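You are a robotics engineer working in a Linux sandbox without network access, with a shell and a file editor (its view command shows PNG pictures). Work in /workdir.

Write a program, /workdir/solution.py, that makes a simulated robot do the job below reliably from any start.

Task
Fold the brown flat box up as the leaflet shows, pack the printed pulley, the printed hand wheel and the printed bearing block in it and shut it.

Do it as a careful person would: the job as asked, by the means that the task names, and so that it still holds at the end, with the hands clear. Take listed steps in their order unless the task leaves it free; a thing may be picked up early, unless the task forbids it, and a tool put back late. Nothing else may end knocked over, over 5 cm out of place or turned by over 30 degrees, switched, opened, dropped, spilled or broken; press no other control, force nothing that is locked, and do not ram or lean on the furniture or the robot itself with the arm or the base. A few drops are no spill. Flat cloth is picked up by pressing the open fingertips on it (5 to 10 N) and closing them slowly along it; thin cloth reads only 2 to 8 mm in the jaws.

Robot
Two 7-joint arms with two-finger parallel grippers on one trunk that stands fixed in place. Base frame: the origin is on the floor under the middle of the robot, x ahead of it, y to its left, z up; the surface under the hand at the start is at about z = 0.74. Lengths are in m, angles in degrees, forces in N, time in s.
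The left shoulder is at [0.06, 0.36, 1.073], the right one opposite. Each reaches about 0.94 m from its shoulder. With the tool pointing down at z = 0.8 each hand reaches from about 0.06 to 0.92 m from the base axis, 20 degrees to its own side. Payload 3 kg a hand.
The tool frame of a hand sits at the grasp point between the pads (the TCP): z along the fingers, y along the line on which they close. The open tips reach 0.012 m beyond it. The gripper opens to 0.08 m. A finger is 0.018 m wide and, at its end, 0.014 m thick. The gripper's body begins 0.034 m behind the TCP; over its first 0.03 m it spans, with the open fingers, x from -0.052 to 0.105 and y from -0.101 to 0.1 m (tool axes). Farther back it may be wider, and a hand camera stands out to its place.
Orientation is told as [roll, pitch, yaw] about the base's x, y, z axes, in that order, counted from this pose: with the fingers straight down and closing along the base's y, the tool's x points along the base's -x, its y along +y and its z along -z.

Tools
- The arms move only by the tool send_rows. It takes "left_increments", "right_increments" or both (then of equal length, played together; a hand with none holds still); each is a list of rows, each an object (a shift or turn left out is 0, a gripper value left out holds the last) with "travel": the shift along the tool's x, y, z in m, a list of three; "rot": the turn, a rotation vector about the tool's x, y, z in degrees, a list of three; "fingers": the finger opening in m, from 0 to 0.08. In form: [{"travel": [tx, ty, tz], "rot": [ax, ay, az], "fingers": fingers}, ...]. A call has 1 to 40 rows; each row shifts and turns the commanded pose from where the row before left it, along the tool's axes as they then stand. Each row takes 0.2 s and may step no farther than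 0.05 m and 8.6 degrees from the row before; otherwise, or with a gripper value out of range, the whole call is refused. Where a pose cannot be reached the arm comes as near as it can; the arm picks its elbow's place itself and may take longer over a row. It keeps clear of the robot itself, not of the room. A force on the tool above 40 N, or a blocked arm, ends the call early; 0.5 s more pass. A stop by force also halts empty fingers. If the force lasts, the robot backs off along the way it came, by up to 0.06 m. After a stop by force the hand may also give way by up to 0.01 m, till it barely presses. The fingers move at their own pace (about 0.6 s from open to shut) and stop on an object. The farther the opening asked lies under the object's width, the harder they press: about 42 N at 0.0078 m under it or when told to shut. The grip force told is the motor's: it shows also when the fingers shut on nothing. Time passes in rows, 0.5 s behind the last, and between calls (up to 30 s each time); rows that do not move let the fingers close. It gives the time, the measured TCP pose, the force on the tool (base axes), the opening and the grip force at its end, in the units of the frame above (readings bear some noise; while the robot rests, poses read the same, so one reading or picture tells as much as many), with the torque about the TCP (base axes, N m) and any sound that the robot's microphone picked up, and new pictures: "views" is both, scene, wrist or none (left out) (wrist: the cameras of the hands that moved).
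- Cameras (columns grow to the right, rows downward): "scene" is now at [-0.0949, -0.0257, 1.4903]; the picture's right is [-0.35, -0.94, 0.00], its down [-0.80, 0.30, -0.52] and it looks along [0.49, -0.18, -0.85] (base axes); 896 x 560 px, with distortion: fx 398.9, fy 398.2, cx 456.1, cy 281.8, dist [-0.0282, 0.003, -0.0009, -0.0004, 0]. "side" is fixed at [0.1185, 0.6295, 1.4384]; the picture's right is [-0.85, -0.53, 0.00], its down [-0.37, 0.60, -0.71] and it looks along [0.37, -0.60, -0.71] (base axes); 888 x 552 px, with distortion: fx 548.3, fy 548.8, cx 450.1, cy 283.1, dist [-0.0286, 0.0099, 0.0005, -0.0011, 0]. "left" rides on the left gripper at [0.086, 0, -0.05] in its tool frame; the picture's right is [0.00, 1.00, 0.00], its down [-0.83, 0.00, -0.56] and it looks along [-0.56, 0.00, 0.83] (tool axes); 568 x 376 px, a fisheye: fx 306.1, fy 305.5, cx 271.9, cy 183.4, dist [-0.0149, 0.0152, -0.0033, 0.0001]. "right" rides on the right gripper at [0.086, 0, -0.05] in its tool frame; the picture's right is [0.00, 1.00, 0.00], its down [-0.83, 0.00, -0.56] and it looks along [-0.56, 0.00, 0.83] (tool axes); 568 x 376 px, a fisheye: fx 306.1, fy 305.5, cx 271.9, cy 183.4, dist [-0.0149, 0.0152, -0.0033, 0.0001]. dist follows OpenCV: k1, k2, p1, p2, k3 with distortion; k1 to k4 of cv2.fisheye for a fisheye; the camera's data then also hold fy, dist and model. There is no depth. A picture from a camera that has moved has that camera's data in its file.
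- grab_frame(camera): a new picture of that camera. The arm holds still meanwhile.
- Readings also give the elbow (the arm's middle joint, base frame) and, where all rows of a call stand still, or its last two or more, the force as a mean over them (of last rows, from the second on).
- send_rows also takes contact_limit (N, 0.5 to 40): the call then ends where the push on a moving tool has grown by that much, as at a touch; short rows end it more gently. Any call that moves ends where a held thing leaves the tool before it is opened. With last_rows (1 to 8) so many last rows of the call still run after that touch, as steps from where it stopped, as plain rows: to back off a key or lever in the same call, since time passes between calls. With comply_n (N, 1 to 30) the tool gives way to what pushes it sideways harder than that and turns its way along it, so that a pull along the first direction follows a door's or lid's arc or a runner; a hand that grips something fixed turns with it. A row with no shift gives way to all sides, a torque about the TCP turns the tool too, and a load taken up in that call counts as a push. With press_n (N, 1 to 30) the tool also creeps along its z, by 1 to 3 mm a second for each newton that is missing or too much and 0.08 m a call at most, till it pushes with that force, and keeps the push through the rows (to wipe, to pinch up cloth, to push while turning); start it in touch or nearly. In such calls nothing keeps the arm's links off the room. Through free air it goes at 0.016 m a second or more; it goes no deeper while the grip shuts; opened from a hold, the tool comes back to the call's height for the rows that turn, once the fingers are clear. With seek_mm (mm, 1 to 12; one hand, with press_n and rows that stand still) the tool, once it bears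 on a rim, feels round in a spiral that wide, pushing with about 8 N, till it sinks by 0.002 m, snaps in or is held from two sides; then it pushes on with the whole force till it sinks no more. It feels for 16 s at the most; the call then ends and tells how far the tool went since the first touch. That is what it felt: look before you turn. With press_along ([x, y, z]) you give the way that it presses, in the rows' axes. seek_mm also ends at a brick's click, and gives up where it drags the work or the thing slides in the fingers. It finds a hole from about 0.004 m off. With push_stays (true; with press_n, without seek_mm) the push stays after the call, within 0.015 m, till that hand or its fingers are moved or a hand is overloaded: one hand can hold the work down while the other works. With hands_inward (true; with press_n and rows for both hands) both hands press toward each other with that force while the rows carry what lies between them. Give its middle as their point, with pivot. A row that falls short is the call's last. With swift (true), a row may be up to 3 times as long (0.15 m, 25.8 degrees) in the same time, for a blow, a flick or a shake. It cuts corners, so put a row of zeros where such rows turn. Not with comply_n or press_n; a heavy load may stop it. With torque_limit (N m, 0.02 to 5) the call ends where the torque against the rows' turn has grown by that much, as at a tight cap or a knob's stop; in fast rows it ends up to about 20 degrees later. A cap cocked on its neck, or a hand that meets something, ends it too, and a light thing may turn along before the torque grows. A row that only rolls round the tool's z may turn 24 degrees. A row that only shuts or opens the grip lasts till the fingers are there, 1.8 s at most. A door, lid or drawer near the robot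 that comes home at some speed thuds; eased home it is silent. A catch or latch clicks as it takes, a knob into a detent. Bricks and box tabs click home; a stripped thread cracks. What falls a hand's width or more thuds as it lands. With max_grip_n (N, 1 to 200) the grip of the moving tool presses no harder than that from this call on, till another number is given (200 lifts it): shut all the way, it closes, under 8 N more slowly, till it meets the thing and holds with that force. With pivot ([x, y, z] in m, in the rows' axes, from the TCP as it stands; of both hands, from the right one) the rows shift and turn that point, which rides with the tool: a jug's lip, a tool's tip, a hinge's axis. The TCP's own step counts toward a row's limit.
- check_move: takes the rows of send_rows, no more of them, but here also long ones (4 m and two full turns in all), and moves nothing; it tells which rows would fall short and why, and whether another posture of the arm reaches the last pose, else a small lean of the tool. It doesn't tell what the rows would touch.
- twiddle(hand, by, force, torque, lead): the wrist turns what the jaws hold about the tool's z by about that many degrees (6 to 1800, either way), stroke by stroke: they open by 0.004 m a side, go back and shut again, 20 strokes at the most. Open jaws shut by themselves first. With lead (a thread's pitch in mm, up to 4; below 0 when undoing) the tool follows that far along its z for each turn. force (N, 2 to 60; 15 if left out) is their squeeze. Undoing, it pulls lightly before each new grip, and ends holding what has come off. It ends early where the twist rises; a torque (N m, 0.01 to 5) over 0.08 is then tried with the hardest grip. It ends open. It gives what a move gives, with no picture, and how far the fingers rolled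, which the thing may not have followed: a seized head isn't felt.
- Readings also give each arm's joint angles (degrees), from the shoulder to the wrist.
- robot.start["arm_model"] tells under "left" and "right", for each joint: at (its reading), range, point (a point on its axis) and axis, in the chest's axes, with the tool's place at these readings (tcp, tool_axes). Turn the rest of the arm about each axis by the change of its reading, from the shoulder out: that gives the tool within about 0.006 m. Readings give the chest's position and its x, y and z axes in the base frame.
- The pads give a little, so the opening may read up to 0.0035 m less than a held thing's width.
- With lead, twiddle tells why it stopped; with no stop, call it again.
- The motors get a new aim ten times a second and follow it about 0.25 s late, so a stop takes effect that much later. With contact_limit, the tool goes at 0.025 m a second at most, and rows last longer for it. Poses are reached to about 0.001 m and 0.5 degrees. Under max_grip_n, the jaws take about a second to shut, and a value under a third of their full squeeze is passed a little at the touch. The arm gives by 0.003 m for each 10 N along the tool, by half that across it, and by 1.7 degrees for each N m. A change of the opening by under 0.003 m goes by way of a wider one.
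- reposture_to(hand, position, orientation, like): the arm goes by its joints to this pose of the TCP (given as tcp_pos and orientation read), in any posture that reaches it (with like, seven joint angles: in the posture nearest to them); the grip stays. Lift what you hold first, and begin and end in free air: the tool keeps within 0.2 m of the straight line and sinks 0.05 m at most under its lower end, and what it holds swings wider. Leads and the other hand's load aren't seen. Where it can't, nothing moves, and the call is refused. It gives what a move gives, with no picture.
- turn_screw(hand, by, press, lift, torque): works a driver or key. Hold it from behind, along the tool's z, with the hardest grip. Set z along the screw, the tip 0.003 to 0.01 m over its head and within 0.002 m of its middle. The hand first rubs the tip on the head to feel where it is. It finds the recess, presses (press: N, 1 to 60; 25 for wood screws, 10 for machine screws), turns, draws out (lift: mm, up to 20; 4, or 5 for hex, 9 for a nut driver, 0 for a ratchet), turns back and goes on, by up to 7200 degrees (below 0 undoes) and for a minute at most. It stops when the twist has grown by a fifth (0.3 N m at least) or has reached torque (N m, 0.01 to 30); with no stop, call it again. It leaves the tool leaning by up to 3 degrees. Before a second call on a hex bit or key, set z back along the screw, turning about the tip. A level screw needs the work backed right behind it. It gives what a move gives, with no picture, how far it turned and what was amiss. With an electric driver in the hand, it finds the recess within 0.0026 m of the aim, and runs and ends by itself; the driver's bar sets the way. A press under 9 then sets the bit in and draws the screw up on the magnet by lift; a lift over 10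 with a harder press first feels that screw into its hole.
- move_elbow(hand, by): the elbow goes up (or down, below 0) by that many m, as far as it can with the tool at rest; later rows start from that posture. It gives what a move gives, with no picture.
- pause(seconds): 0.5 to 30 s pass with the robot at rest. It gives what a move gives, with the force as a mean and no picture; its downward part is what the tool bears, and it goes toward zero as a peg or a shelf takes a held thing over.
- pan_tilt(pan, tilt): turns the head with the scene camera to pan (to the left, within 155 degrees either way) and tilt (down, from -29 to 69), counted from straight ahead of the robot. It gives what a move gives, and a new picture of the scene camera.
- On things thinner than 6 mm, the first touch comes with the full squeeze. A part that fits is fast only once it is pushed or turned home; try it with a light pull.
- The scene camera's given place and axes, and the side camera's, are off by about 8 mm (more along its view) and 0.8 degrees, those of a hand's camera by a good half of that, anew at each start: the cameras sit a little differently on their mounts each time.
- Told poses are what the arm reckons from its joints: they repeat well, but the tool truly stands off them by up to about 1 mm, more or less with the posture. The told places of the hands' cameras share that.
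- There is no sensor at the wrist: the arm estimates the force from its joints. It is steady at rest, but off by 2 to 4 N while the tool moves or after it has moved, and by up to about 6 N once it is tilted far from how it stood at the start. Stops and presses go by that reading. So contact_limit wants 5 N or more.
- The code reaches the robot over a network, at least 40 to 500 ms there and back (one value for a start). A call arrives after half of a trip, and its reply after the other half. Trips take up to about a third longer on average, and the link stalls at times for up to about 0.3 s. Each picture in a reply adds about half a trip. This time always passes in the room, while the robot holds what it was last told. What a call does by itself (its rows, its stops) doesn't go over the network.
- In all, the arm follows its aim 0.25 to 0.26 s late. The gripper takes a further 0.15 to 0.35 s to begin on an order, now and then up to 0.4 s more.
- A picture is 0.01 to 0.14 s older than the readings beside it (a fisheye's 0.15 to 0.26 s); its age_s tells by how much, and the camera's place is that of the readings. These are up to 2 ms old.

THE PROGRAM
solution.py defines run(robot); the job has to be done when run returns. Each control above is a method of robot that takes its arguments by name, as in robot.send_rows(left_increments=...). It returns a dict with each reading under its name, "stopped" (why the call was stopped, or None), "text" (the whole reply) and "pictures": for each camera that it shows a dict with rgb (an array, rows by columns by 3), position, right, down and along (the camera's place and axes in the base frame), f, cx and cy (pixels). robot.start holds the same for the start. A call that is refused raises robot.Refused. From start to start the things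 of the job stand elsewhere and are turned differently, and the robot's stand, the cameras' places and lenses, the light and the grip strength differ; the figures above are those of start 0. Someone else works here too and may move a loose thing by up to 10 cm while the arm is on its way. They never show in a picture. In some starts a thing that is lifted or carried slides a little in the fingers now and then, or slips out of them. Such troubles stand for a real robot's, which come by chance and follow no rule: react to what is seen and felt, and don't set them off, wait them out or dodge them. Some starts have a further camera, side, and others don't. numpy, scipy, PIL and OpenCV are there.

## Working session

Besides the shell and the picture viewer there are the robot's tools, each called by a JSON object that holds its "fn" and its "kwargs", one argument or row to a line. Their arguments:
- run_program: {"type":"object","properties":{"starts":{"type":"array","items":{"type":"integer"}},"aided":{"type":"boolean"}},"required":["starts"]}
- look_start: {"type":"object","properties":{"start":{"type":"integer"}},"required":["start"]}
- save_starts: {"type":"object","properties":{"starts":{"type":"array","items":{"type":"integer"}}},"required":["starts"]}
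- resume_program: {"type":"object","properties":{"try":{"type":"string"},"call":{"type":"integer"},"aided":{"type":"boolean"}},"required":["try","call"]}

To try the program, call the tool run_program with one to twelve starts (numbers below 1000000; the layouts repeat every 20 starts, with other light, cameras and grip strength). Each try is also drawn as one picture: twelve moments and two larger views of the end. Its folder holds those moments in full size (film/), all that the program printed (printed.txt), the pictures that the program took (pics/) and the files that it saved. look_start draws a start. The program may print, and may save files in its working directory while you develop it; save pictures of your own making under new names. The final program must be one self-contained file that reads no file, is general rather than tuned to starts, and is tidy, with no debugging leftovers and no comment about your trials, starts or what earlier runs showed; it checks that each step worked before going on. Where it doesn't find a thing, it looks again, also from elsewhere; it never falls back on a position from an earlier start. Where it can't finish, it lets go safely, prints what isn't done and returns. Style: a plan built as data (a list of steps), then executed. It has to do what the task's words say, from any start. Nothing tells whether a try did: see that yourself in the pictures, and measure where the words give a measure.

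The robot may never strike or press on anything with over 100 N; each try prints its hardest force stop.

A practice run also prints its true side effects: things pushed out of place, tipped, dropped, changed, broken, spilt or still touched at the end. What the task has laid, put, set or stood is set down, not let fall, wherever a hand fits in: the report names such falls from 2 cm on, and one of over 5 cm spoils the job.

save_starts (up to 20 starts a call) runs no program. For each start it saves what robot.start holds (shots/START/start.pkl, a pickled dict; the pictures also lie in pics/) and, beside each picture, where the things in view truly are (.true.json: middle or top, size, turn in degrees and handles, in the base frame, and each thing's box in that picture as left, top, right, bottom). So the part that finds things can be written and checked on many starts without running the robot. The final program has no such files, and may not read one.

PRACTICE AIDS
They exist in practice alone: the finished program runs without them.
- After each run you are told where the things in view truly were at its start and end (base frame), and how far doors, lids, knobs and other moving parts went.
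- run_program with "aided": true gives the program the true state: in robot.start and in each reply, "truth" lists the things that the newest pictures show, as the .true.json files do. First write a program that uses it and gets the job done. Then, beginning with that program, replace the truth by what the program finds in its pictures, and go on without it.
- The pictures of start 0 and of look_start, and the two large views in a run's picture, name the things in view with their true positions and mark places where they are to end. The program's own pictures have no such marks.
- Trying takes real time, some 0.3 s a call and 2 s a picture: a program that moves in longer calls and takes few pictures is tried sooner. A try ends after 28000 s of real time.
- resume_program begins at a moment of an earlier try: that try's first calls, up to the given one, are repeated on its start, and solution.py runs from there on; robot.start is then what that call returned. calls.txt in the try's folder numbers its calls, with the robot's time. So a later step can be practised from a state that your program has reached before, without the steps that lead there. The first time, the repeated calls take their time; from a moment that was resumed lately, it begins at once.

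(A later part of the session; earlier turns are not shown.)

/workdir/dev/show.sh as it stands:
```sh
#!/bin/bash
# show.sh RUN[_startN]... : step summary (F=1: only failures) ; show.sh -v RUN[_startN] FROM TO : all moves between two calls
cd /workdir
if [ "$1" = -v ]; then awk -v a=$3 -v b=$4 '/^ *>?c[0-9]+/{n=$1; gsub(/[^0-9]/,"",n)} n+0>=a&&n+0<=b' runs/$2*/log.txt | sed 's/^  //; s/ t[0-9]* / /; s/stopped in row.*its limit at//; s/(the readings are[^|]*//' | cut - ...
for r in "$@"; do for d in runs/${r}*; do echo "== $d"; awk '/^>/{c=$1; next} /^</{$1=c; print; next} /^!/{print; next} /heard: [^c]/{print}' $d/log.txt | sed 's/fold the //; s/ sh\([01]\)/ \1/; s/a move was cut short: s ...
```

```bash
cd /workdir; for s in 91 92 93; do echo == $s; n=$(grep -n "^>c.*raise the back" runs/056_start$s/log.txt | head -1 | sed 's/.*>c\([0-9]*\).*/\1/'); W=200 dev/show.sh -v 056_start$s $((n+24)) $((n+85)) | grep -v " pin \| rest "; done
```

```text
== 91
c503 lean_lid L[0.2 130.5 158.0] e[0.2 -0.8 -0.3] F[-2 -2 5] w79.8  | lid=9
c504 lean_lid L[-0.3 70.7 76.6] e[-0.3 -0.3 0.1] F[-1 -4 7] w80.1  | Lbe=90 Rbe=90 box=[1 -1 0] y0 t0 bw=90 lid=45
c505 lean_lid L[0.0 65.8 70.1] e[0.0 -0.1 0.8] F[-3 -1 8] w80.1  | lid=49
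c506 tuck_flap R[0.4 -85.4 59.1] e[0.0 0.0 0.0] F[-1 -2 -0] STOP  40 N | box=[-0 -1 0] y0 t0
c507 tuck_flap L[0.2 65.9 69.6] e[0.2 -0.0 0.2] F[-2 -3 8] w80.1  | 
c508 tuck_flap R[-2.2 -149.5 69.4] e[-0.5 0.5 -0.6] F[-2 -1 -0]  | 
c509 tuck_flap R[-0.4 -132.6 35.3] e[-0.4 0.2 -0.2] F[1 1 -3]  | box=[-0 -2 0] y0 t0
c510 tuck_flap R[0.5 -101.3 35.8] e[0.5 -0.4 0.3] F[-0 -4 -1]  | box=[-0 -1 0] y0 t0
c511 tuck_flap L[0.8 63.1 67.7] e[1.2 2.8 6.0] F[-3 6 16] w79.8  | box=[1 -2 0] y0 t0 flap=61 lid=58
c512 tuck_flap R[0.3 -133.6 75.0] e[0.3 -0.1 0.1] F[-2 -2 0]  | flap=52 lid=64
c513 tuck_flap L[-0.1 58.4 58.1] e[0.3 0.4 0.3] F[-0 -4 4] w80.1  | box=[1 -4 0] y0 t0 lid=70
c514 tuck_flap R[0.7 -133.0 62.6] e[0.7 0.5 0.7] F[-1 -2 -0]  | 
c515 tuck_flap L[-0.8 55.9 52.8] e[-0.2 -0.4 -0.1] F[-2 -2 4] w79.8  | box=[-0 -6 0] y0 t0 lid=78
c516 tuck_flap L[-0.1 55.3 50.2] e[0.5 -0.1 -0.2] F[-2 -2 4] w79.8 R[0.5 -133.2 62.6] e[0.5 0.3 0.7] F[-1 -1 -1]  | lid=83
c517 tuck_flap R[0.5 -133.1 62.6] e[0.5 0.4 0.7] F[-0 -2 -0]  | 
c518 tuck_flap L[0.4 53.9 50.1] e[1.1 -0.1 6.7] F[-4 4 17] w79.0  | box=[1 -8 0] y0 t0 flap=23 lid=87
c519 tuck_flap L[-0.0 65.3 68.6] e[-0.1 -0.4 -0.9] F[-3 -4 4] w79.8  | Lbe=89 Rbe=89 box=[-0 -8 0] y0 t0 bw=81 lid=59
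c520 tuck_flap R[0.6 -132.5 36.0] e[0.6 0.2 0.5] F[-0 -2 0]  | box=[-0 -9 0] y0 t0
c521 tuck_flap R[0.0 -100.4 35.8] e[0.0 0.5 0.3] F[-2 -5 -1]  | Lbe=90 Rbe=90 box=[1 0 0] y0 t0 bw=90 flap=45 lid=57
c522 tuck_flap L[0.5 63.2 66.3] e[0.8 2.9 4.7] F[-5 5 14] w79.8  | flap=38 lid=60
c523 tuck_flap R[0.1 -126.0 75.8] e[0.1 0.5 0.9] F[-1 -4 -0]  | box=[1 -2 0] y0 t0 bw=86 flap=-11 lid=69
c524 tuck_flap L[-0.4 58.0 57.8] e[-0.0 -0.0 0.0] F[-1 -3 4] w79.8  | box=[1 -3 0] y0 t0 bw=88 lid=74
c525 tuck_flap R[0.7 -86.8 62.3] e[0.7 -0.3 0.4] F[-1 -5 2]  | Lw=92 box=[1 1 0] y0 t0 bw=87 flap=-65 lid=87
c526 tuck_flap L[-0.4 58.6 52.0] e[0.2 2.3 -0.8] F[-1 2 4] w80.1  | box=[1 0 0] y0 t0 flap=-66
c527 tuck_flap L[-0.3 56.2 49.7] e[0.3 0.8 -0.7] F[-0 -0 3] w80.1 R[0.2 -91.2 61.9] e[0.2 0.3 -0.0] F[-1 -3 0]  | box=[1 -1 0] y0 t0 flap=-61
c528 tuck_flap R[0.2 -132.6 63.0] e[0.2 0.9 1.1] F[-1 -1 1]  | box=[1 -2 0] y0 t0 flap=-15
c529 tuck_flap L[0.3 54.2 48.2] e[1.0 0.2 4.9] F[-3 2 14] w79.3  | Rbe=91 box=[2 -2 0] y0 t0 bw=89 flap=-20 lid=90
c530 tuck_flap L[1.1 65.7 68.2] e[1.0 -0.1 -1.2] F[-1 -4 4] w79.8  | Rbe=89 Rw=91 box=[-0 -5 0] y0 t0 bw=86 flap=-9 lid=75
c531 tuck_flap R[-0.2 -131.9 36.4] e[-0.2 0.9 0.9] F[-0 -2 -1]  | box=[-0 -4 0] y0 t0 bw=86 flap=-8 lid=80
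c532 tuck_flap R[-0.1 -100.8 35.7] e[-0.1 0.1 0.2] F[0 -4 -1]  | box=[-0 0 0] y0 t0 bw=90 lid=78
c533 tuck_flap L[-0.1 61.2 61.4] e[0.3 0.9 -0.2] F[-2 -1 1] w80.1  | box=[-0 0 1] y0 t0
c534 tuck_flap R[0.2 -124.9 75.3] e[0.2 1.5 0.4] F[-1 -2 -0]  | box=[-0 -3 0] y0 t0 bw=85 lid=72
c535 tuck_flap L[-0.3 57.7 57.0] e[0.1 -0.3 -0.8] F[-1 -2 5] w79.8  | box=[-0 -4 0] y0 t0 bw=86 lid=77
c536 tuck_flap R[0.4 -86.9 62.9] e[0.4 -0.4 1.0] F[0 -6 1]  | box=[-0 0 0] y0 t0 bw=87 flap=-67 lid=87
c537 tuck_flap L[-1.0 57.5 51.4] e[-0.4 1.2 -1.5] F[-1 -0 4] w80.1  | flap=-68
c538 tuck_flap L[-0.5 56.0 49.7] e[0.1 0.6 -0.7] F[-1 -1 3] w80.1 R[0.6 -91.0 62.4] e[0.6 0.5 0.5] F[-1 -2 -1]  | box=[-0 -1 0] y0 t0 flap=-62
c539 tuck_flap R[0.2 -132.9 62.6] e[0.2 0.5 0.7] F[-0 -0 -0]  | box=[-0 -2 0] y0 t0 flap=-19
c540 tuck_flap L[0.4 54.3 47.9] e[1.1 0.3 4.6] F[-3 2 14] w79.3  | Rbe=91 bw=89 flap=-26 lid=91
c541 tuck_flap L[0.2 66.2 68.3] e[0.2 0.5 -1.1] F[-2 -5 4] w79.8  | Rbe=89 box=[-1 -4 0] y0 t0 bw=86 flap=-14 lid=76
! raise the back wall and shut the lid: the flap did not go in
c542 let_go L[0.2 66.4 198.1] e[-0.0 0.1 -0.2] F[-1 -4 5] w79.8 R[0.7 -133.2 192.7] e[0.4 -0.4 0.1] F[-1 -1 -2]  | Lbe=88 Rbe=88 box=[-1 -6 0] y0 t0 bw=59 lid=57
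< FAIL raise the back wall and shut the lid sh0.89 (0.470 -0.075 0) err[-0 -1] -0.0 Rfe=82/90 top=76/88 flap=65/-14
>c545 raise the back wall and shut the lid J1 [-29 -19]
c546 shut R[-0.1 -85.0 79.8] e[-0.1 -0.5 -0.2] F[1 -1 1] L[1.0 336.9 122.6] e[1.0 -0.2 -0.2] F[-2 -3 5]  | box=[-0 -1 0] y-0 t0
c552 prop_back L[1.7 173.0 32.8] e[1.7 -0.1 -0.6] F[0 -2 3]  | bw=53
c553 prop_back L[1.9 101.9 41.2] e[1.9 -0.2 -0.2] F[-1 -2 1]  | Lbe=90 Rbe=90 bw=88 lid=55
c554 prop_back L[1.9 98.5 51.6] e[1.9 1.9 0.6] F[-3 2 4]  | box=[1 -1 5] y-0 t3 bw=90 lid=59
c555 prop_back L[3.1 65.9 72.2] e[3.1 -0.0 2.8] F[-1 -2 12] w80.1  | Lbe=89 box=[3 -42 0] y-0 t0 bw=65 fw=89
c556 tuck_flap R[-2.3 -149.2 69.6] e[-0.7 0.8 -0.4] F[-1 -1 -1]  | Lbe=90 Rbe=90
c557 tuck_flap R[1.7 -140.1 50.6] e[0.0 0.0 0.0] F[1 -3 4] STOP  48 N | Lw=91 Rbe=90 box=[4 -42 0] y-0 t0 lid=58
c558 tuck_flap L[0.8 67.0 70.6] e[0.8 1.0 1.3] F[2 -1 9] w80.1  | Rbe=91 box=[3 -42 0] y1 t0
c559 tuck_flap R[2.4 -138.3 51.1] e[0.0 0.0 0.0] F[-0 -3 4] STOP  46 N | Rbe=90
! raise the back wall and shut the lid: a move was cut short:  46 N 
c560 let_go L[0.7 65.9 199.2] e[-0.3 -1.6 -0.8] F[-2 -4 6] w79.8 R[1.4 -138.3 180.5] e[-1.1 -0.0 -0.6] F[-0 -2 -0]  | Lbe=88 bw=54 flap=-12 lid=57
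< FAIL raise the back wall and shut the lid sh0.90 (0.472 -0.116 1) err[1 -1] 0.3 Rfe=82/90 top=76/89 flap=65/-12
>c563 raise the back wall and shut the lid J1 [-28 -19]
c564 shut R[-1.2 -84.4 78.6] e[-1.2 0.1 -1.4] F[-2 -0 0] L[0.6 336.1 123.3] e[0.6 -1.1 0.4] F[-1 -3 4]  | box=[1 -1 0] y0 t0
== 92
c505 lean_lid L[0.5 71.4 77.9] e[0.5 0.4 1.4] F[-0 -1 2] w79.8  | Lbe=90 Rbe=90 bw=90 lid=43
c506 lean_lid L[1.1 66.0 71.1] e[1.1 0.0 1.7] F[-1 -1 2] w79.8  | lid=48
c507 tuck_flap R[0.5 -86.6 57.9] e[0.0 0.0 0.0] F[-0 -1 -1] STOP  40 N | box=[-2 -1 0] y-0 t0
c508 tuck_flap L[0.6 65.9 69.8] e[0.6 -0.1 0.4] F[0 -2 2] w79.8  | 
c509 tuck_flap R[-3.4 -149.9 70.0] e[-0.7 0.1 -0.0] F[-2 0 -1]  | lid=49
c510 tuck_flap R[-0.3 -132.5 35.6] e[-0.3 0.3 0.1] F[-1 1 -1]  | 
c511 tuck_flap R[-0.1 -101.1 36.0] e[-0.1 -0.2 0.5] F[-1 -3 -0]  | box=[-2 -0 1] y-0 t0
c512 tuck_flap L[1.0 63.5 67.3] e[1.3 3.1 5.6] F[-5 8 12] w79.8  | box=[-1 -1 0] y-0 t0 flap=63 lid=58
c513 tuck_flap R[-0.3 -125.4 75.8] e[-0.3 1.0 0.9] F[1 0 -1]  | box=[-1 -2 0] y-0 t0 flap=52 lid=63
c514 tuck_flap L[-0.0 58.7 57.4] e[0.3 0.7 -0.4] F[-0 -1 2] w79.8  | box=[-2 -5 0] y-0 t0 lid=70
! raise the back wall and shut the lid: injected abort
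c515 let_go L[-0.7 58.5 186.9] e[-0.7 -0.2 -0.5] F[1 -2 1] w79.8 R[-0.2 -125.8 199.5] e[0.2 -0.5 -0.5] F[-0 -0 -2]  | Lbe=88 Rbe=88 box=[-2 -16 0] y-0 t0 bw=67 lid=48
< FAIL raise the back wall and shut the lid sh0.95 (0.475 -0.084 -2) err[-2 -1] 0.2 top=77/90 flap=64/52 bw=34/67 lid=32/48
>c518 raise the back wall and shut the lid J1 [-32 -11]
c519 shut R[-0.2 -85.5 79.7] e[-0.2 -1.0 -0.3] F[-1 -1 -2] L[0.7 337.2 122.1] e[0.7 0.0 -0.8] F[-1 -1 2]  | box=[-2 -1 0] y0 t0 flap=65 lid=33
c523 prop_back L[0.7 173.7 32.4] e[0.7 0.6 -1.0] F[-0 -1 0]  | bw=42 lid=34
c524 prop_back L[0.9 103.0 40.8] e[0.9 0.9 -0.6] F[0 0 1]  | Lbe=89 Rbe=89 box=[-2 -1 2] y0 t1 bw=85 lid=39
c525 prop_back L[0.8 98.2 50.0] e[0.8 1.6 -1.0] F[-1 1 1]  | Lbe=90 Lfe=91 Rbe=90 Rfe=91 box=[-1 -1 6] y-1 t3 bw=90 fw=90 lid=40
c526 prop_back L[1.1 66.0 68.0] e[1.1 0.1 -1.3] F[-0 -1 0] w80.0  | Lbe=88 Lfe=90 Rbe=88 Rfe=90 box=[-4 -65 0] y0 t0 bw=65 fw=89 lid=45
c527 tuck_flap R[-1.5 -149.1 70.8] e[1.2 0.9 0.8] F[-1 -1 -1]  | 
c528 tuck_flap R[-0.3 -142.1 58.2] e[0.0 0.0 0.0] F[-3 -2 3] STOP  40 N | box=[-3 -64 0] y0 t0 in=85 top=94
c529 tuck_flap L[0.3 66.3 69.5] e[0.3 0.3 0.2] F[-0 -2 1] w80.0  | lid=44
c530 tuck_flap R[0.8 -140.3 56.0] e[0.0 0.0 0.0] F[-1 -0 1] STOP  52 N | box=[-4 -64 0] y0 t0
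! raise the back wall and shut the lid: a move was cut short:  52 N 
c531 let_go L[0.7 66.3 199.1] e[-0.7 -0.3 -0.3] F[0 -0 1] w80.0 R[0.9 -141.7 188.1] e[0.1 -1.4 2.1] F[-2 1 -1]  | box=[-4 -65 0] y0 t0 bw=51 lid=37
< FAIL raise the back wall and shut the lid sh0.99 (0.470 -0.149 -2) err[-2 0] -0.3 top=77/94 in=90/85
>c534 raise the back wall and shut the lid J1 [-30 -14]
c535 shut R[0.1 -85.5 81.6] e[0.1 -1.0 1.6] F[-1 -0 0] L[-0.2 336.8 123.0] e[-0.2 -0.3 0.2] F[-0 -2 1]  | box=[-2 0 0] y-0 t0
c540 prop_back L[-0.0 174.3 33.5] e[-0.0 1.2 0.1] F[0 0 1]  | box=[-1 0 1] y-0 t0
c541 prop_back L[-0.0 102.9 41.5] e[-0.0 0.8 0.1] F[-1 1 1]  | Lbe=90 Rbe=90 box=[-1 0 1] y-0 t1 bw=88 lid=39
c542 prop_back L[0.1 99.6 51.5] e[0.1 2.9 0.5] F[-2 6 2]  | box=[-1 0 6] y-0 t3 bw=90 fw=90 lid=40
c543 prop_back L[7.1 91.4 77.4] e[0.0 0.0 0.0] F[2 -1 3] w69.7 STOP  44 N | Lbe=92 Rbe=92 box=[4 -11 33] y-2 t21 fw=90
c544 prop_back R[2.3 -93.6 56.6] e[3.6 -9.5 6.7] F[1 -23 24]  | box=[5 -3 33] y-2 t21 fw=91
c545 prop_back L[8.1 91.1 78.3] e[0.0 0.0 0.0] F[1 -2 -1] w69.9 STOP  44 N | box=[5 -28 28] y-2 t17 bw=72 fw=90 lid=38
! raise the back wall and shut the lid: a move was cut short:  44 N 
c546 let_go L[8.6 91.1 199.8] e[0.5 -0.1 -0.2] F[1 -3 1] w80.0 R[2.3 -94.3 185.9] e[-0.9 -0.9 1.3] F[-1 1 0]  | Rbe=88 box=[4 -29 0] y-1 t0 bw=53 flap=66
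< FAIL raise the back wall and shut the lid sh0.98 (0.475 -0.178 -3) err[-2 1] 0.2 top=77/94 bw=36/53
>c549 raise the back wall and shut the lid J1 [-29 -15]
c550 shut R[-1.1 -85.5 81.0] e[-1.1 -1.0 1.0] F[-0 0 1] L[0.7 336.8 123.3] e[0.7 -0.4 0.5] F[-0 -2 1]  | box=[-2 1 0] y0 t0 lid=34
c554 prop_back L[1.3 172.3 33.9] e[1.3 -0.8 0.5] F[-0 -1 1]  | Lbe=88 box=[-2 1 1] y0 t0 bw=44
c555 prop_back L[1.7 102.1 42.4] e[1.7 0.0 1.0] F[0 1 1]  | Lbe=90 Rbe=90 box=[-2 -0 1] y0 t0 bw=88 lid=39
c556 prop_back L[1.7 98.8 52.2] e[1.7 2.2 1.2] F[-0 3 1]  | box=[-2 -0 6] y-1 t3 bw=90 fw=90 lid=40
c557 prop_back L[8.7 89.0 76.3] e[0.0 0.0 0.0] F[-1 -3 1] w69.5 STOP  40 N | Lbe=88 box=[-5 -41 0] y2 t0 bw=66 fw=90 in=86 lid=41 top=94
c558 prop_back R[-2.6 -84.3 51.5] e[0.3 0.5 0.5] F[-1 -0 -1]  | Rbe=88 bw=64 lid=42
c559 prop_back L[0.2 68.9 69.0] e[0.2 3.0 -0.4] F[-2 -1 1] w79.6  | box=[-7 -42 0] y2 t0 bw=73 lid=49
c560 tuck_flap R[-2.7 -149.7 70.4] e[0.3 0.3 0.4] F[-4 -0 -2]  | box=[-7 -42 0] y3 t0
c561 tuck_flap R[0.6 -137.8 50.5] e[0.0 0.0 0.0] F[0 -0 4] STOP  46 N | box=[-6 -42 0] y3 t0
c562 tuck_flap L[-0.0 65.7 68.8] e[-0.0 -0.2 -0.5] F[-1 -1 -0] w79.6  | bw=74
c563 tuck_flap R[1.9 -137.4 50.6] e[0.0 0.0 0.0] F[-2 -1 5] STOP  52 N | box=[-6 -42 0] y2 t0
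! raise the back wall and shut the lid: a move was cut short:  52 N 
c564 let_go L[0.4 65.8 198.3] e[0.0 -0.3 -0.6] F[0 -1 1] w79.6 R[1.2 -136.6 179.3] e[-0.7 0.8 -1.3] F[-0 -0 -2]  | bw=55 lid=40
< FAIL raise the back wall and shut the lid sh0.98 (0.469 -0.219 -1) err[-2 0] -0.2 top=77/93 bw=48/55
== 93
c507 lean_lid L[2.2 70.8 76.5] e[2.2 -0.2 -0.0] F[-1 3 2] w79.9  | Lbe=90 Rbe=90 bw=90 lid=45
c508 lean_lid L[2.5 67.1 69.8] e[2.5 1.2 0.5] F[-2 6 5] w79.9  | lid=49
c509 tuck_flap R[1.5 -85.6 57.7] e[0.0 0.0 0.0] F[-5 -4 21] w13.3/4 STOP  40 N | box=[1 1 0] y-0 t0 lid=48
c510 tuck_flap L[0.7 66.2 69.4] e[0.7 0.3 -0.0] F[1 4 1] w79.9  | lid=50
c511 tuck_flap R[-2.7 -150.3 69.5] e[-1.2 -0.3 -0.5] F[0 1 1]  | box=[-0 -0 0] y-0 t0
c512 tuck_flap R[0.7 -131.8 35.4] e[0.7 1.0 -0.1] F[-1 -0 2]  | 
c513 tuck_flap R[0.3 -101.3 35.8] e[0.3 -0.4 0.3] F[-0 -4 -0]  | box=[-0 1 0] y-0 t0
c514 tuck_flap L[1.3 63.1 67.9] e[1.7 2.7 6.2] F[-4 12 13] w79.6  | box=[1 -0 0] y-0 t0 flap=64 lid=58
c515 tuck_flap R[1.1 -132.7 75.2] e[1.1 0.7 0.3] F[0 1 0]  | box=[-0 -1 0] y-0 t0 flap=52 lid=64
c516 tuck_flap L[-0.6 57.9 57.2] e[-0.3 -0.1 -0.6] F[-0 3 2] w79.9  | box=[-0 -4 0] y-0 t0 lid=71
c517 tuck_flap R[0.8 -132.7 62.0] e[0.8 0.7 0.1] F[2 -1 2]  | 
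c518 tuck_flap L[-1.2 55.7 53.0] e[-0.6 -0.6 0.2] F[-1 2 1] w79.9  | lid=78
c519 tuck_flap L[-0.7 55.5 50.0] e[-0.1 0.1 -0.4] F[-0 1 2] w79.9 R[0.9 -132.6 62.2] e[0.9 0.8 0.3] F[-0 -1 2]  | lid=83
c520 tuck_flap R[0.9 -132.7 62.2] e[0.9 0.7 0.3] F[-1 -1 1]  | 
c521 tuck_flap L[0.1 53.8 50.1] e[0.8 -0.2 6.7] F[-4 8 17] w79.2  | box=[1 -6 0] y-0 t0 flap=22 lid=87
c522 tuck_flap L[-0.8 66.0 68.6] e[-0.9 0.2 -0.8] F[-0 1 1] w79.9  | Lbe=89 Rbe=89 box=[-1 -7 0] y-0 t0 bw=81 lid=59
c523 tuck_flap R[0.4 -131.6 35.9] e[0.4 1.2 0.4] F[-0 -1 1]  | box=[-0 -7 0] y-0 t0
c524 tuck_flap R[1.0 -100.4 36.2] e[1.0 0.5 0.7] F[-1 -4 0]  | Rbe=90 box=[-0 1 0] y1 t0 bw=90 flap=43 lid=58
c525 tuck_flap L[-0.0 63.2 65.8] e[0.3 2.8 4.2] F[-3 11 10] w79.6  | Lbe=90 box=[1 -0 0] y-0 t0 flap=35 lid=59
c526 tuck_flap R[1.4 -132.0 75.1] e[1.4 1.5 0.2] F[-0 -2 -1]  | box=[1 -2 0] y-0 t0 bw=88 flap=1 lid=65
c527 tuck_flap L[-1.3 58.5 57.0] e[-1.0 0.5 -0.8] F[0 3 2] w79.9  | box=[-0 -2 0] y-0 t0 flap=4 lid=74
c528 tuck_flap R[0.9 -132.4 62.3] e[0.9 1.1 0.4] F[-0 -1 1]  | bw=88
c529 tuck_flap L[-1.3 56.4 52.1] e[-0.7 0.1 -0.8] F[-1 1 1] w79.9  | lid=82
c530 tuck_flap L[-1.7 55.4 49.4] e[-1.1 -0.0 -1.0] F[-0 1 2] w79.9 R[1.0 -132.3 62.4] e[1.0 1.2 0.5] F[-0 -1 -0]  | box=[-0 -3 0] y-0 t0 bw=88 lid=86
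c531 tuck_flap R[0.9 -132.4 62.4] e[0.9 1.1 0.5] F[0 0 0]  | 
c532 tuck_flap L[-1.0 54.2 48.1] e[-0.3 0.2 4.7] F[-3 6 14] w79.2  | Rbe=91 box=[1 -3 0] y-0 t0 bw=90 flap=-20 lid=89
c533 tuck_flap L[-1.1 65.7 67.9] e[-1.2 -0.0 -1.5] F[-0 1 1] w79.9  | Rbe=89 box=[-0 -4 0] y-0 t0 bw=85 flap=7 lid=72
c534 tuck_flap R[0.5 -131.5 36.1] e[0.5 1.3 0.6] F[0 0 2]  | box=[-0 -3 0] y-0 t0 bw=86 flap=10 lid=77
c535 tuck_flap R[1.2 -101.3 36.2] e[1.2 -0.4 0.7] F[-1 -4 2]  | box=[-0 1 0] y1 t0 bw=87 flap=15
c536 tuck_flap L[-1.2 61.8 60.2] e[-0.9 1.4 -1.4] F[1 5 0] w79.9  | 
c537 tuck_flap R[0.1 -131.9 75.6] e[0.1 1.5 0.7] F[0 -1 0]  | box=[-0 -2 0] y1 t0 bw=85 flap=13 lid=71
c538 tuck_flap L[-1.8 58.8 56.7] e[-1.5 0.8 -1.1] F[0 1 1] w79.9  | box=[-1 -3 0] y1 t0 bw=86 lid=77
c539 tuck_flap R[0.2 -132.2 61.9] e[0.2 1.2 -0.0] F[0 0 2]  | 
c540 tuck_flap L[-2.0 56.7 51.7] e[-1.4 0.4 -1.2] F[-0 2 1] w79.9  | bw=87 lid=84
c541 tuck_flap L[-1.8 56.1 49.2] e[-1.2 0.7 -1.2] F[1 1 1] w79.9 R[0.2 -132.3 61.9] e[0.2 1.1 -0.0] F[0 -0 0]  | flap=9 lid=87
c542 tuck_flap R[0.2 -132.3 62.0] e[0.2 1.1 0.1] F[-0 -1 0]  | 
c543 tuck_flap L[-1.9 54.6 48.0] e[-1.1 0.6 4.6] F[-4 6 14] w79.2  | Rbe=90 box=[-0 -2 0] y1 t0 bw=88 flap=-18 lid=92
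c544 tuck_flap L[-1.2 65.8 68.4] e[-1.3 0.1 -1.1] F[-1 -0 -1] w79.9  | box=[-0 -3 0] y1 t0 bw=85 flap=6 lid=73
! raise the back wall and shut the lid: the flap did not go in
c545 let_go L[-1.5 66.1 197.3] e[-0.3 0.3 -1.0] F[1 1 0] w79.9 R[0.2 -132.6 192.8] e[-0.0 -0.4 0.7] F[1 -2 1]  | Lbe=88 Rbe=88 Rw=92 box=[-0 -5 0] y1 t0 bw=56 lid=57
< FAIL raise the back wall and shut the lid sh0.89 (0.469 -0.076 1) err[1 1] -0.0 top=72/87 flap=66/6
>c548 raise the back wall and shut the lid J1 [-27 -8]
c549 shut R[-0.2 -84.2 80.4] e[-0.2 0.3 0.4] F[1 -2 2] L[-0.7 337.3 122.7] e[-0.7 0.1 -0.1] F[1 1 1]  | box=[1 1 0] y-0 t0
c554 prop_back L[-0.9 173.4 33.4] e[-0.9 0.3 -0.0] F[-0 2 1]  | box=[1 1 1] y-0 t0 bw=53
c555 prop_back L[-0.8 102.9 41.2] e[-0.8 0.8 -0.2] F[1 3 -0]  | Lbe=90 Rbe=90 bw=88
c556 prop_back L[-0.4 99.3 51.2] e[-0.4 2.7 0.2] F[-3 8 0]  | box=[1 -0 5] y-0 t3 bw=90 fw=90
c557 prop_back L[4.2 93.7 73.5] e[0.0 0.0 0.0] F[1 5 2] w68.3 STOP  44 N | Lbe=91 Ls=90 Rbe=91 box=[4 -10 30] y-2 t19 flap=32 fw=89 lid=45
c558 prop_back R[1.9 -95.4 57.0] e[0.0 0.0 0.0] F[-1 -3 3] STOP  40 N | Lbe=89 Rbe=89 box=[4 -16 28] y-2 t18 bw=78 flap=38 in=90 top=90
c559 prop_back L[0.6 66.6 69.5] e[0.6 0.7 0.2] F[0 3 0] w79.6  | box=[1 -63 29] y-1 t18 bw=66 lid=57
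c560 tuck_flap R[2.1 -149.5 69.5] e[0.1 0.5 -0.5] F[1 -0 1]  | box=[1 -63 23] y-1 t14 lid=58
c561 tuck_flap R[1.2 -143.5 58.6] e[0.0 0.0 0.0] F[-0 -1 3] STOP  40 N | Lbe=88 Rbe=88 box=[2 -59 0] y-1 t0 bw=58 lid=59
c562 tuck_flap L[-0.2 65.3 69.8] e[-0.2 -0.7 0.5] F[-0 2 -0] w79.9  | 
c563 tuck_flap R[2.5 -141.6 58.1] e[0.0 0.0 0.0] F[-0 -1 7] STOP  52 N | box=[2 -57 0] y-1 t0 lid=60
! raise the back wall and shut the lid: a move was cut short:  52 N 
c564 let_go L[-0.0 65.4 199.5] e[0.1 -0.2 -0.3] F[-1 2 1] w79.9 R[2.4 -141.6 188.1] e[-0.1 0.0 0.0] F[1 -0 1]  | bw=54 flap=46 lid=58
< FAIL raise the back wall and shut the lid sh0.97 (0.472 -0.134 0) err[-0 1] -0.3 top=72/89 flap=66/46
>c567 raise the back wall and shut the lid J1 [-25 -10]
c568 shut R[-0.9 -85.3 79.6] e[-0.9 -0.8 -0.4] F[0 -1 1] L[-0.5 337.9 122.7] e[-0.5 0.8 -0.1] F[0 1 1]  | box=[-0 1 0] y-0 t0
```

```bash
cd /workdir; for d in runs/054_* runs/055_*; do if grep -q tuck_flap $d/log.txt; then echo == $d; grep "tuck_flap" $d/log.txt | head -8 | sed 's/^  //; s/ t[0-9]* tuck_flap//; s/ y-\?[0-9] t0//; s/[LR]be=[0-9]* //g' | cut -c1-130; fi; done | head -120
```

```text
== runs/054_start22
c476 R[0.1 -143.1 37.0] e[0.1 0.5 -0.2] F[1 -0 -0]  | box=[-2 -3 0] in=88 lid=46 top=92
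c477 L[1.8 57.4 59.4] e[2.2 -0.6 1.6] F[1 3 1] w80.1  | box=[-3 -11 0] lid=67
c478 R[1.4 -105.2 37.1] e[1.4 -3.5 -0.1] F[0 -13 -1]  | Lfe=91 Rfe=91 box=[-2 -4 0] flap=109 fw=90 lid=66
c479 R[0.7 -85.9 62.1] e[0.7 0.6 -0.1] F[-1 -4 -2]  | Lfe=90 Rfe=90 box=[-3 -6 0] flap=103 fw=89
c480 L[2.0 57.0 54.8] e[2.7 0.7 1.9] F[1 4 2] w79.4  | bw=90 flap=116 lid=77
c481 R[0.3 -127.7 62.6] e[0.3 0.9 0.4] F[-0 -1 1]  | flap=96 lid=78
c482 L[1.8 53.5 45.3] e[2.6 -0.4 2.0] F[0 1 4] w79.9  | box=[-3 -7 0] bw=88 flap=86 lid=94
c484 L[1.3 53.5 55.9] e[2.1 -0.5 0.6] F[0 2 -1] w79.9  | 
== runs/054_start40
c508 R[-0.1 -143.7 36.8] e[-0.1 -0.1 -0.4] F[-0 1 1]  | box=[-1 -3 0] lid=46
c509 L[0.6 57.7 58.4] e[1.0 -0.3 0.6] F[0 0 1] w80.0  | box=[-3 -15 0] lid=66
c510 R[0.4 -105.9 36.7] e[0.4 -4.2 -0.5] F[-2 -13 -2]  | Lfe=91 Rfe=91 box=[-2 -5 0] flap=109 fw=90
c511 R[-0.3 -86.3 62.2] e[-0.3 0.3 -0.0] F[-0 -3 -3]  | Lfe=90 Rfe=90 box=[-2 -7 0] flap=104 fw=89
c512 L[1.4 56.8 54.1] e[1.9 0.5 1.2] F[-1 2 3] w79.8  | bw=89 flap=119 lid=78
c513 R[-0.5 -127.2 62.3] e[-0.5 1.4 0.1] F[-1 2 1]  | flap=96
c514 L[0.6 54.1 45.4] e[1.3 0.1 2.1] F[-2 1 6] w80.0  | box=[-3 -8 0] flap=87 lid=93
c516 L[0.2 53.8 55.0] e[0.9 -0.2 -0.3] F[-0 -0 0] w80.0  | bw=88
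== runs/054_start45
c510 R[0.1 -143.9 36.8] e[0.1 -0.3 -0.4] F[-0 1 0]  | box=[-1 -1 0]
c511 L[2.2 56.9 57.9] e[2.6 -1.1 0.1] F[1 -0 2] w79.7  | box=[-1 -7 0] flap=64 lid=69
c512 R[0.2 -102.7 38.2] e[0.2 -1.0 1.0] F[1 -5 -1]  | box=[-1 -0 0] bw=89 lid=72
c513 R[0.2 -86.8 61.7] e[0.2 -0.2 -0.5] F[2 -3 -5]  | box=[-1 -1 0] bw=90 flap=98 lid=68
c514 L[2.8 55.9 55.3] e[3.3 -0.4 2.4] F[1 2 8] w79.4  | box=[0 -3 0] bw=90 flap=110 lid=77
c515 R[0.2 -127.5 62.5] e[0.2 1.0 0.3] F[-0 1 -1]  | box=[-1 -3 0] flap=95 lid=80
c516 L[1.8 53.4 44.9] e[2.5 -0.6 1.6] F[-1 0 6] w79.7  | box=[-1 -5 0] bw=89 flap=86 lid=94
c518 L[1.5 53.3 54.1] e[2.2 -0.7 -1.2] F[0 0 1] w79.4  | 
== runs/054_start57
c486 R[-0.4 -143.4 37.4] e[-0.4 0.1 0.2] F[1 0 2]  | box=[-4 -3 0]
c487 L[2.8 57.5 58.0] e[3.2 -0.5 0.1] F[1 0 1] w80.2  | box=[-4 -9 0] flap=64 lid=69
c488 R[0.2 -103.2 37.6] e[0.2 -1.5 0.4] F[0 -5 0]  | box=[-4 -1 0] bw=88 lid=74
c489 R[-0.2 -85.7 61.7] e[-0.2 0.8 -0.6] F[1 -2 -2]  | box=[-3 -1 0] bw=90 flap=103 lid=69
c490 L[2.0 56.7 53.0] e[2.6 0.4 0.1] F[2 2 2] w80.2  | box=[-3 -2 0] bw=88 flap=106 lid=82
c491 R[0.3 -127.6 62.3] e[0.3 0.9 0.1] F[0 1 1]  | box=[-3 -3 0] flap=92
c492 L[1.9 53.5 45.1] e[2.6 -0.5 1.8] F[-2 3 7] w79.8  | bw=88 flap=86 lid=94
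c494 L[2.2 53.4 54.6] e[2.9 -0.6 -0.7] F[-1 -1 -1] w80.2  | Rbe=90
== runs/055_start43
c516 R[0.7 -142.3 36.9] e[0.7 1.3 -0.3] F[-2 -0 2]  | box=[-1 -2 0] in=88 top=91
c517 L[1.9 57.8 57.9] e[2.2 -0.1 0.1] F[0 1 -0] w79.8  | box=[-2 -9 0] lid=68
c518 R[0.8 -105.2 36.8] e[0.8 -3.5 -0.4] F[-2 -11 0]  | Rfe=91 box=[-1 -4 0] flap=107 fw=90 lid=67
c519 R[-0.5 -85.9 61.9] e[-0.5 0.7 -0.3] F[-2 -2 -1]  | Rfe=90 box=[-2 -6 0] flap=102 fw=89 lid=66
c520 L[2.8 56.9 55.8] e[3.4 0.7 2.9] F[-0 2 8] w79.6  | box=[-1 -7 0] flap=116 lid=74
c521 R[-0.4 -128.0 62.9] e[-0.4 0.6 0.7] F[-1 1 0]  | flap=94 lid=76
c522 L[5.5 51.9 60.8] e[0.0 0.0 0.0] F[-2 -1 -1] w79.6 STOP stopped in row 14 (left hand): the force on the tool passed its limit 
c523 R[-0.3 -126.9 62.6] e[-0.3 1.7 0.4] F[-2 -0 2]  | box=[1 -12 0] flap=66
== runs/055_start48
c638 R[0.8 -143.6 37.7] e[0.8 -0.0 0.5] F[4 -2 1]  | box=[-2 -2 0] lid=47
c639 L[1.2 57.4 59.1] e[1.5 -0.5 1.3] F[-1 1 2] w80.0  | box=[-3 -8 0] lid=68
c640 R[0.6 -103.5 37.7] e[0.6 -1.8 0.5] F[2 -12 -1]  | box=[-2 -2 0] flap=103
c641 R[-1.0 -85.2 62.1] e[-1.0 1.4 -0.1] F[4 -4 -3]  | box=[-2 -3 0] flap=100 lid=66
c642 L[0.8 56.0 54.7] e[1.5 -0.3 1.8] F[-2 3 3] w79.6  | bw=88 flap=110 lid=79
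c643 R[-0.8 -127.5 62.9] e[-0.8 1.1 0.7] F[4 -0 -1]  | flap=94
c644 L[0.7 53.4 45.3] e[1.5 -0.5 2.0] F[0 1 4] w80.0  | box=[-2 -5 0] flap=86 lid=94
c646 L[0.9 53.3 55.8] e[1.7 -0.7 0.5] F[-2 1 0] w79.6  | 
== runs/055_start49
c514 R[-0.2 -144.2 36.9] e[-0.2 -0.6 -0.3] F[0 0 1]  | box=[-1 -3 0] lid=47
c515 L[0.9 56.4 58.5] e[1.2 -1.6 0.7] F[1 0 2] w79.8  | box=[-2 -11 0] lid=68
c516 R[1.2 -105.5 37.3] e[1.2 -3.9 0.1] F[1 -11 -1]  | Rfe=91 box=[-0 -4 0] flap=112 fw=90 lid=67
c517 R[-0.3 -86.1 62.0] e[-0.3 0.5 -0.3] F[0 -3 -2]  | Rfe=90 box=[-1 -6 0] flap=104 fw=89
c518 L[1.1 55.6 54.6] e[1.7 -0.6 1.7] F[0 2 3] w79.4  | bw=90 flap=118 lid=78
c519 R[-0.2 -127.6 62.9] e[-0.2 0.9 0.7] F[1 2 -0]  | box=[-1 -7 0] flap=96
c520 L[1.2 52.1 45.5] e[2.0 -1.8 2.2] F[0 1 6] w79.4  | box=[-2 -8 0] bw=89 flap=87 lid=93
c522 L[0.9 52.7 54.8] e[1.7 -1.2 -0.5] F[1 -0 2] w79.4  | bw=88 flap=86 lid=94
== runs/055_start61
c508 R[0.6 -143.9 37.4] e[0.6 -0.3 0.2] F[-0 -1 0]  | box=[-2 -2 0] lid=48
c509 L[0.7 57.5 58.6] e[1.1 -0.5 0.7] F[0 0 2] w80.0  | box=[-4 -9 0] lid=68
c510 R[-0.1 -102.1 38.0] e[-0.1 -0.5 0.8] F[-1 -6 3]  | box=[-4 0 0] bw=89 flap=65 lid=73
c511 R[-0.3 -86.1 61.2] e[-0.3 0.4 -1.0] F[0 -3 -3]  | box=[-3 -1 0] bw=90 flap=98 lid=68
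c512 L[0.5 56.5 53.9] e[1.1 0.2 1.0] F[2 4 0] w80.0  | bw=88 flap=102 lid=81
c513 R[-0.2 -127.6 62.7] e[-0.2 1.0 0.5] F[1 0 1]  | box=[-3 -2 0] flap=93
c514 L[0.4 53.3 45.2] e[1.1 -0.7 1.9] F[-1 -2 4] w80.0  | box=[-3 -4 0] flap=86 lid=94
c516 L[-0.2 53.1 55.4] e[0.5 -0.9 0.1] F[1 -1 -1] w80.0  | 
== runs/055_start64
c505 R[0.1 -143.3 36.7] e[0.1 0.2 -0.5] F[-1 1 1]  | box=[0 -3 0]
c506 L[0.5 58.0 58.6] e[0.8 0.0 0.8] F[1 -0 3] w79.9  | box=[0 -9 0] lid=68
c507 R[1.1 -105.1 38.5] e[1.1 -3.4 1.3] F[-1 -9 -1]  | Rfe=90 box=[0 -5 0] flap=105 fw=90 lid=67
c508 R[-0.4 -86.0 62.9] e[-0.4 0.6 0.7] F[-2 -2 -3]  | Rfe=90 box=[0 -7 0] flap=102 fw=89 lid=66
c509 L[0.6 56.5 54.0] e[1.2 0.2 1.1] F[1 3 5] w79.4  | flap=117 lid=77
c510 R[-0.2 -127.8 63.0] e[-0.2 0.8 0.8] F[1 0 -1]  | box=[0 -8 0] flap=96
c511 L[0.4 54.1 45.2] e[1.1 0.1 1.9] F[0 1 4] w79.7  | box=[0 -9 0] bw=89 flap=86 lid=94
c513 L[0.2 53.9 55.6] e[0.9 -0.1 0.3] F[-0 -0 -0] w79.7  | 
== runs/055_start66
c519 R[0.7 -143.7 36.8] e[0.7 -0.1 -0.4] F[1 -2 0]  | box=[-2 -3 0]
c520 L[0.4 57.7 58.0] e[0.8 -0.3 0.2] F[-0 1 0] w79.9  | box=[-2 -10 0] flap=64 lid=69
c521 R[-0.0 -102.7 37.9] e[-0.0 -1.0 0.7] F[-0 -8 3]  | box=[-2 -1 0] bw=88 lid=73
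c522 R[0.0 -85.6 61.8] e[0.0 1.0 -0.4] F[-0 -6 -2]  | bw=90 flap=102 lid=69
c523 L[-0.3 56.8 53.4] e[0.3 0.5 0.5] F[-2 5 3] w79.6  | box=[-2 -2 0] bw=87 flap=103 lid=82
c524 R[-0.5 -127.9 62.7] e[-0.5 0.6 0.5] F[-1 0 3]  | flap=93
c525 L[0.3 52.9 45.4] e[1.0 -1.1 2.1] F[-3 3 7] w79.6  | box=[-2 -3 0] bw=89 flap=87 lid=93
c527 L[-0.1 53.4 54.8] e[0.6 -0.6 -0.5] F[0 1 -1] w79.6  | bw=88 flap=86 lid=94
== runs/055_start70
c499 R[0.3 -143.5 37.1] e[0.3 0.1 -0.1] F[1 2 2]  | box=[-3 -4 0] in=89 top=90
c500 L[1.7 57.7 57.2] e[2.1 -0.3 -0.6] F[0 -1 1] w80.0  | box=[-5 -11 0] lid=69
c501 R[0.6 -103.1 37.4] e[0.6 -1.4 0.2] F[3 -6 1]  | box=[-4 -1 0] bw=88 lid=74
c502 R[0.5 -86.0 61.9] e[0.5 0.6 -0.3] F[1 -3 -2]  | box=[-3 -1 0] bw=90 flap=102 lid=70
c503 L[0.7 56.2 52.0] e[1.3 -0.0 -0.9] F[0 2 1] w80.0  | bw=87 flap=100 lid=84
c504 R[0.1 -128.0 62.6] e[0.1 0.5 0.4] F[-0 2 1]  | box=[-3 -2 0] flap=92
c505 L[1.3 53.6 45.5] e[2.1 -0.4 2.2] F[-0 1 8] w80.0  | bw=89 flap=87 lid=93
c507 L[1.1 53.3 54.1] e[1.9 -0.6 -1.2] F[1 -1 -1] w80.0  | flap=86
== runs/055_start78
c507 R[-0.7 -144.0 37.9] e[-0.7 -0.4 0.7] F[-1 -1 1]  | 
c508 L[0.3 57.0 57.8] e[0.7 -1.0 0.0] F[-1 -3 1] w79.9  | 
c509 R[-0.0 -100.6 36.7] e[-0.0 1.1 -0.5] F[-1 -2 1]  | box=[-1 2 0]
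c510 R[-0.4 -84.3 62.1] e[-0.4 2.3 -0.1] F[-0 -1 1]  | 
c511 L[-0.6 56.1 53.2] e[0.1 -0.2 0.3] F[-0 -2 3] w79.9  | 
c512 R[0.2 -126.7 62.4] e[0.2 1.9 0.2] F[-1 -1 -1]  | 
c513 L[-0.7 53.1 42.6] e[0.1 -0.8 -0.7] F[-1 -2 2] w79.9  | 
c515 L[-0.4 53.5 54.4] e[0.4 -0.4 -0.9] F[-2 -2 2] w79.9  | 
```

```bash
cd /workdir; for a in 91:505 91:506 92:506 92:507 93:508 93:509 94:505 96:536 ; do s=${a%:*}; c=${a#*:}; echo "== $a"; awk -v c=$c '/^-- /{p=($2==c)} p' runs/056_start$s/text.txt | grep -i "right_ft_force\|stopped\|right_tcp\|right_gripper"; done; grep -n "STOP" runs/056_start75/log.txt | cut -c1-200
```

```text
== 91:505
right_tcp_pos: [0.4712, -0.1619, 0.8081]
right_ft_force: [-1.4, -2.2, 18.6]
right_gripper_width: 0.0
== 91:506
right_tcp_pos: [0.4713, -0.1627, 0.8089]
right_ft_force: [-0.7, -1.5, -0.5]
right_gripper_width: 0.0
stopped in row 2 (right hand): the force on the tool passed its limit at 40 N (the readings are from after the stop); the commanded pose is now the measured one
== 92:506
right_tcp_pos: [0.4727, -0.1636, 0.8073]
right_ft_force: [-0.4, -2.4, 19.5]
right_gripper_width: 0.0
== 92:507
right_tcp_pos: [0.4733, -0.164, 0.8077]
right_ft_force: [0.0, -0.8, -1.3]
right_gripper_width: 0.0
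stopped in row 2 (right hand): the force on the tool passed its limit at 40 N (the readings are from after the stop); the commanded pose is now the measured one
== 93:508
right_tcp_pos: [0.472, -0.1616, 0.8065]
right_ft_force: [1.4, -1.8, 18.9]
right_gripper_width: 0.0
== 93:509
right_tcp_pos: [0.4726, -0.162, 0.8075]
right_ft_force: [-5.3, -3.6, 20.6]
right_gripper_width: 0.0133
stopped in row 2 (right hand): the force on the tool passed its limit at 40 N (the readings are from after the stop); the commanded pose is now the measured one
== 94:505
right_tcp_pos: [0.4722, -0.1616, 0.8078]
right_ft_force: [-0.6, -2.4, 18.4]
right_gripper_width: 0.0
== 96:536
right_tcp_pos: [0.4704, -0.1633, 0.8059]
right_ft_force: [0.1, -2.0, 21.9]
right_gripper_width: 0.0
417:  c507 t1022 tuck_flap R[-0.1 -86.2 57.7] e[0.0 0.0 0.0] F[-1 -0 3] STOP stopped in row 2 (right hand): the force on the tool passed its limit at 40 N (the readings are from after the stop); the c
```

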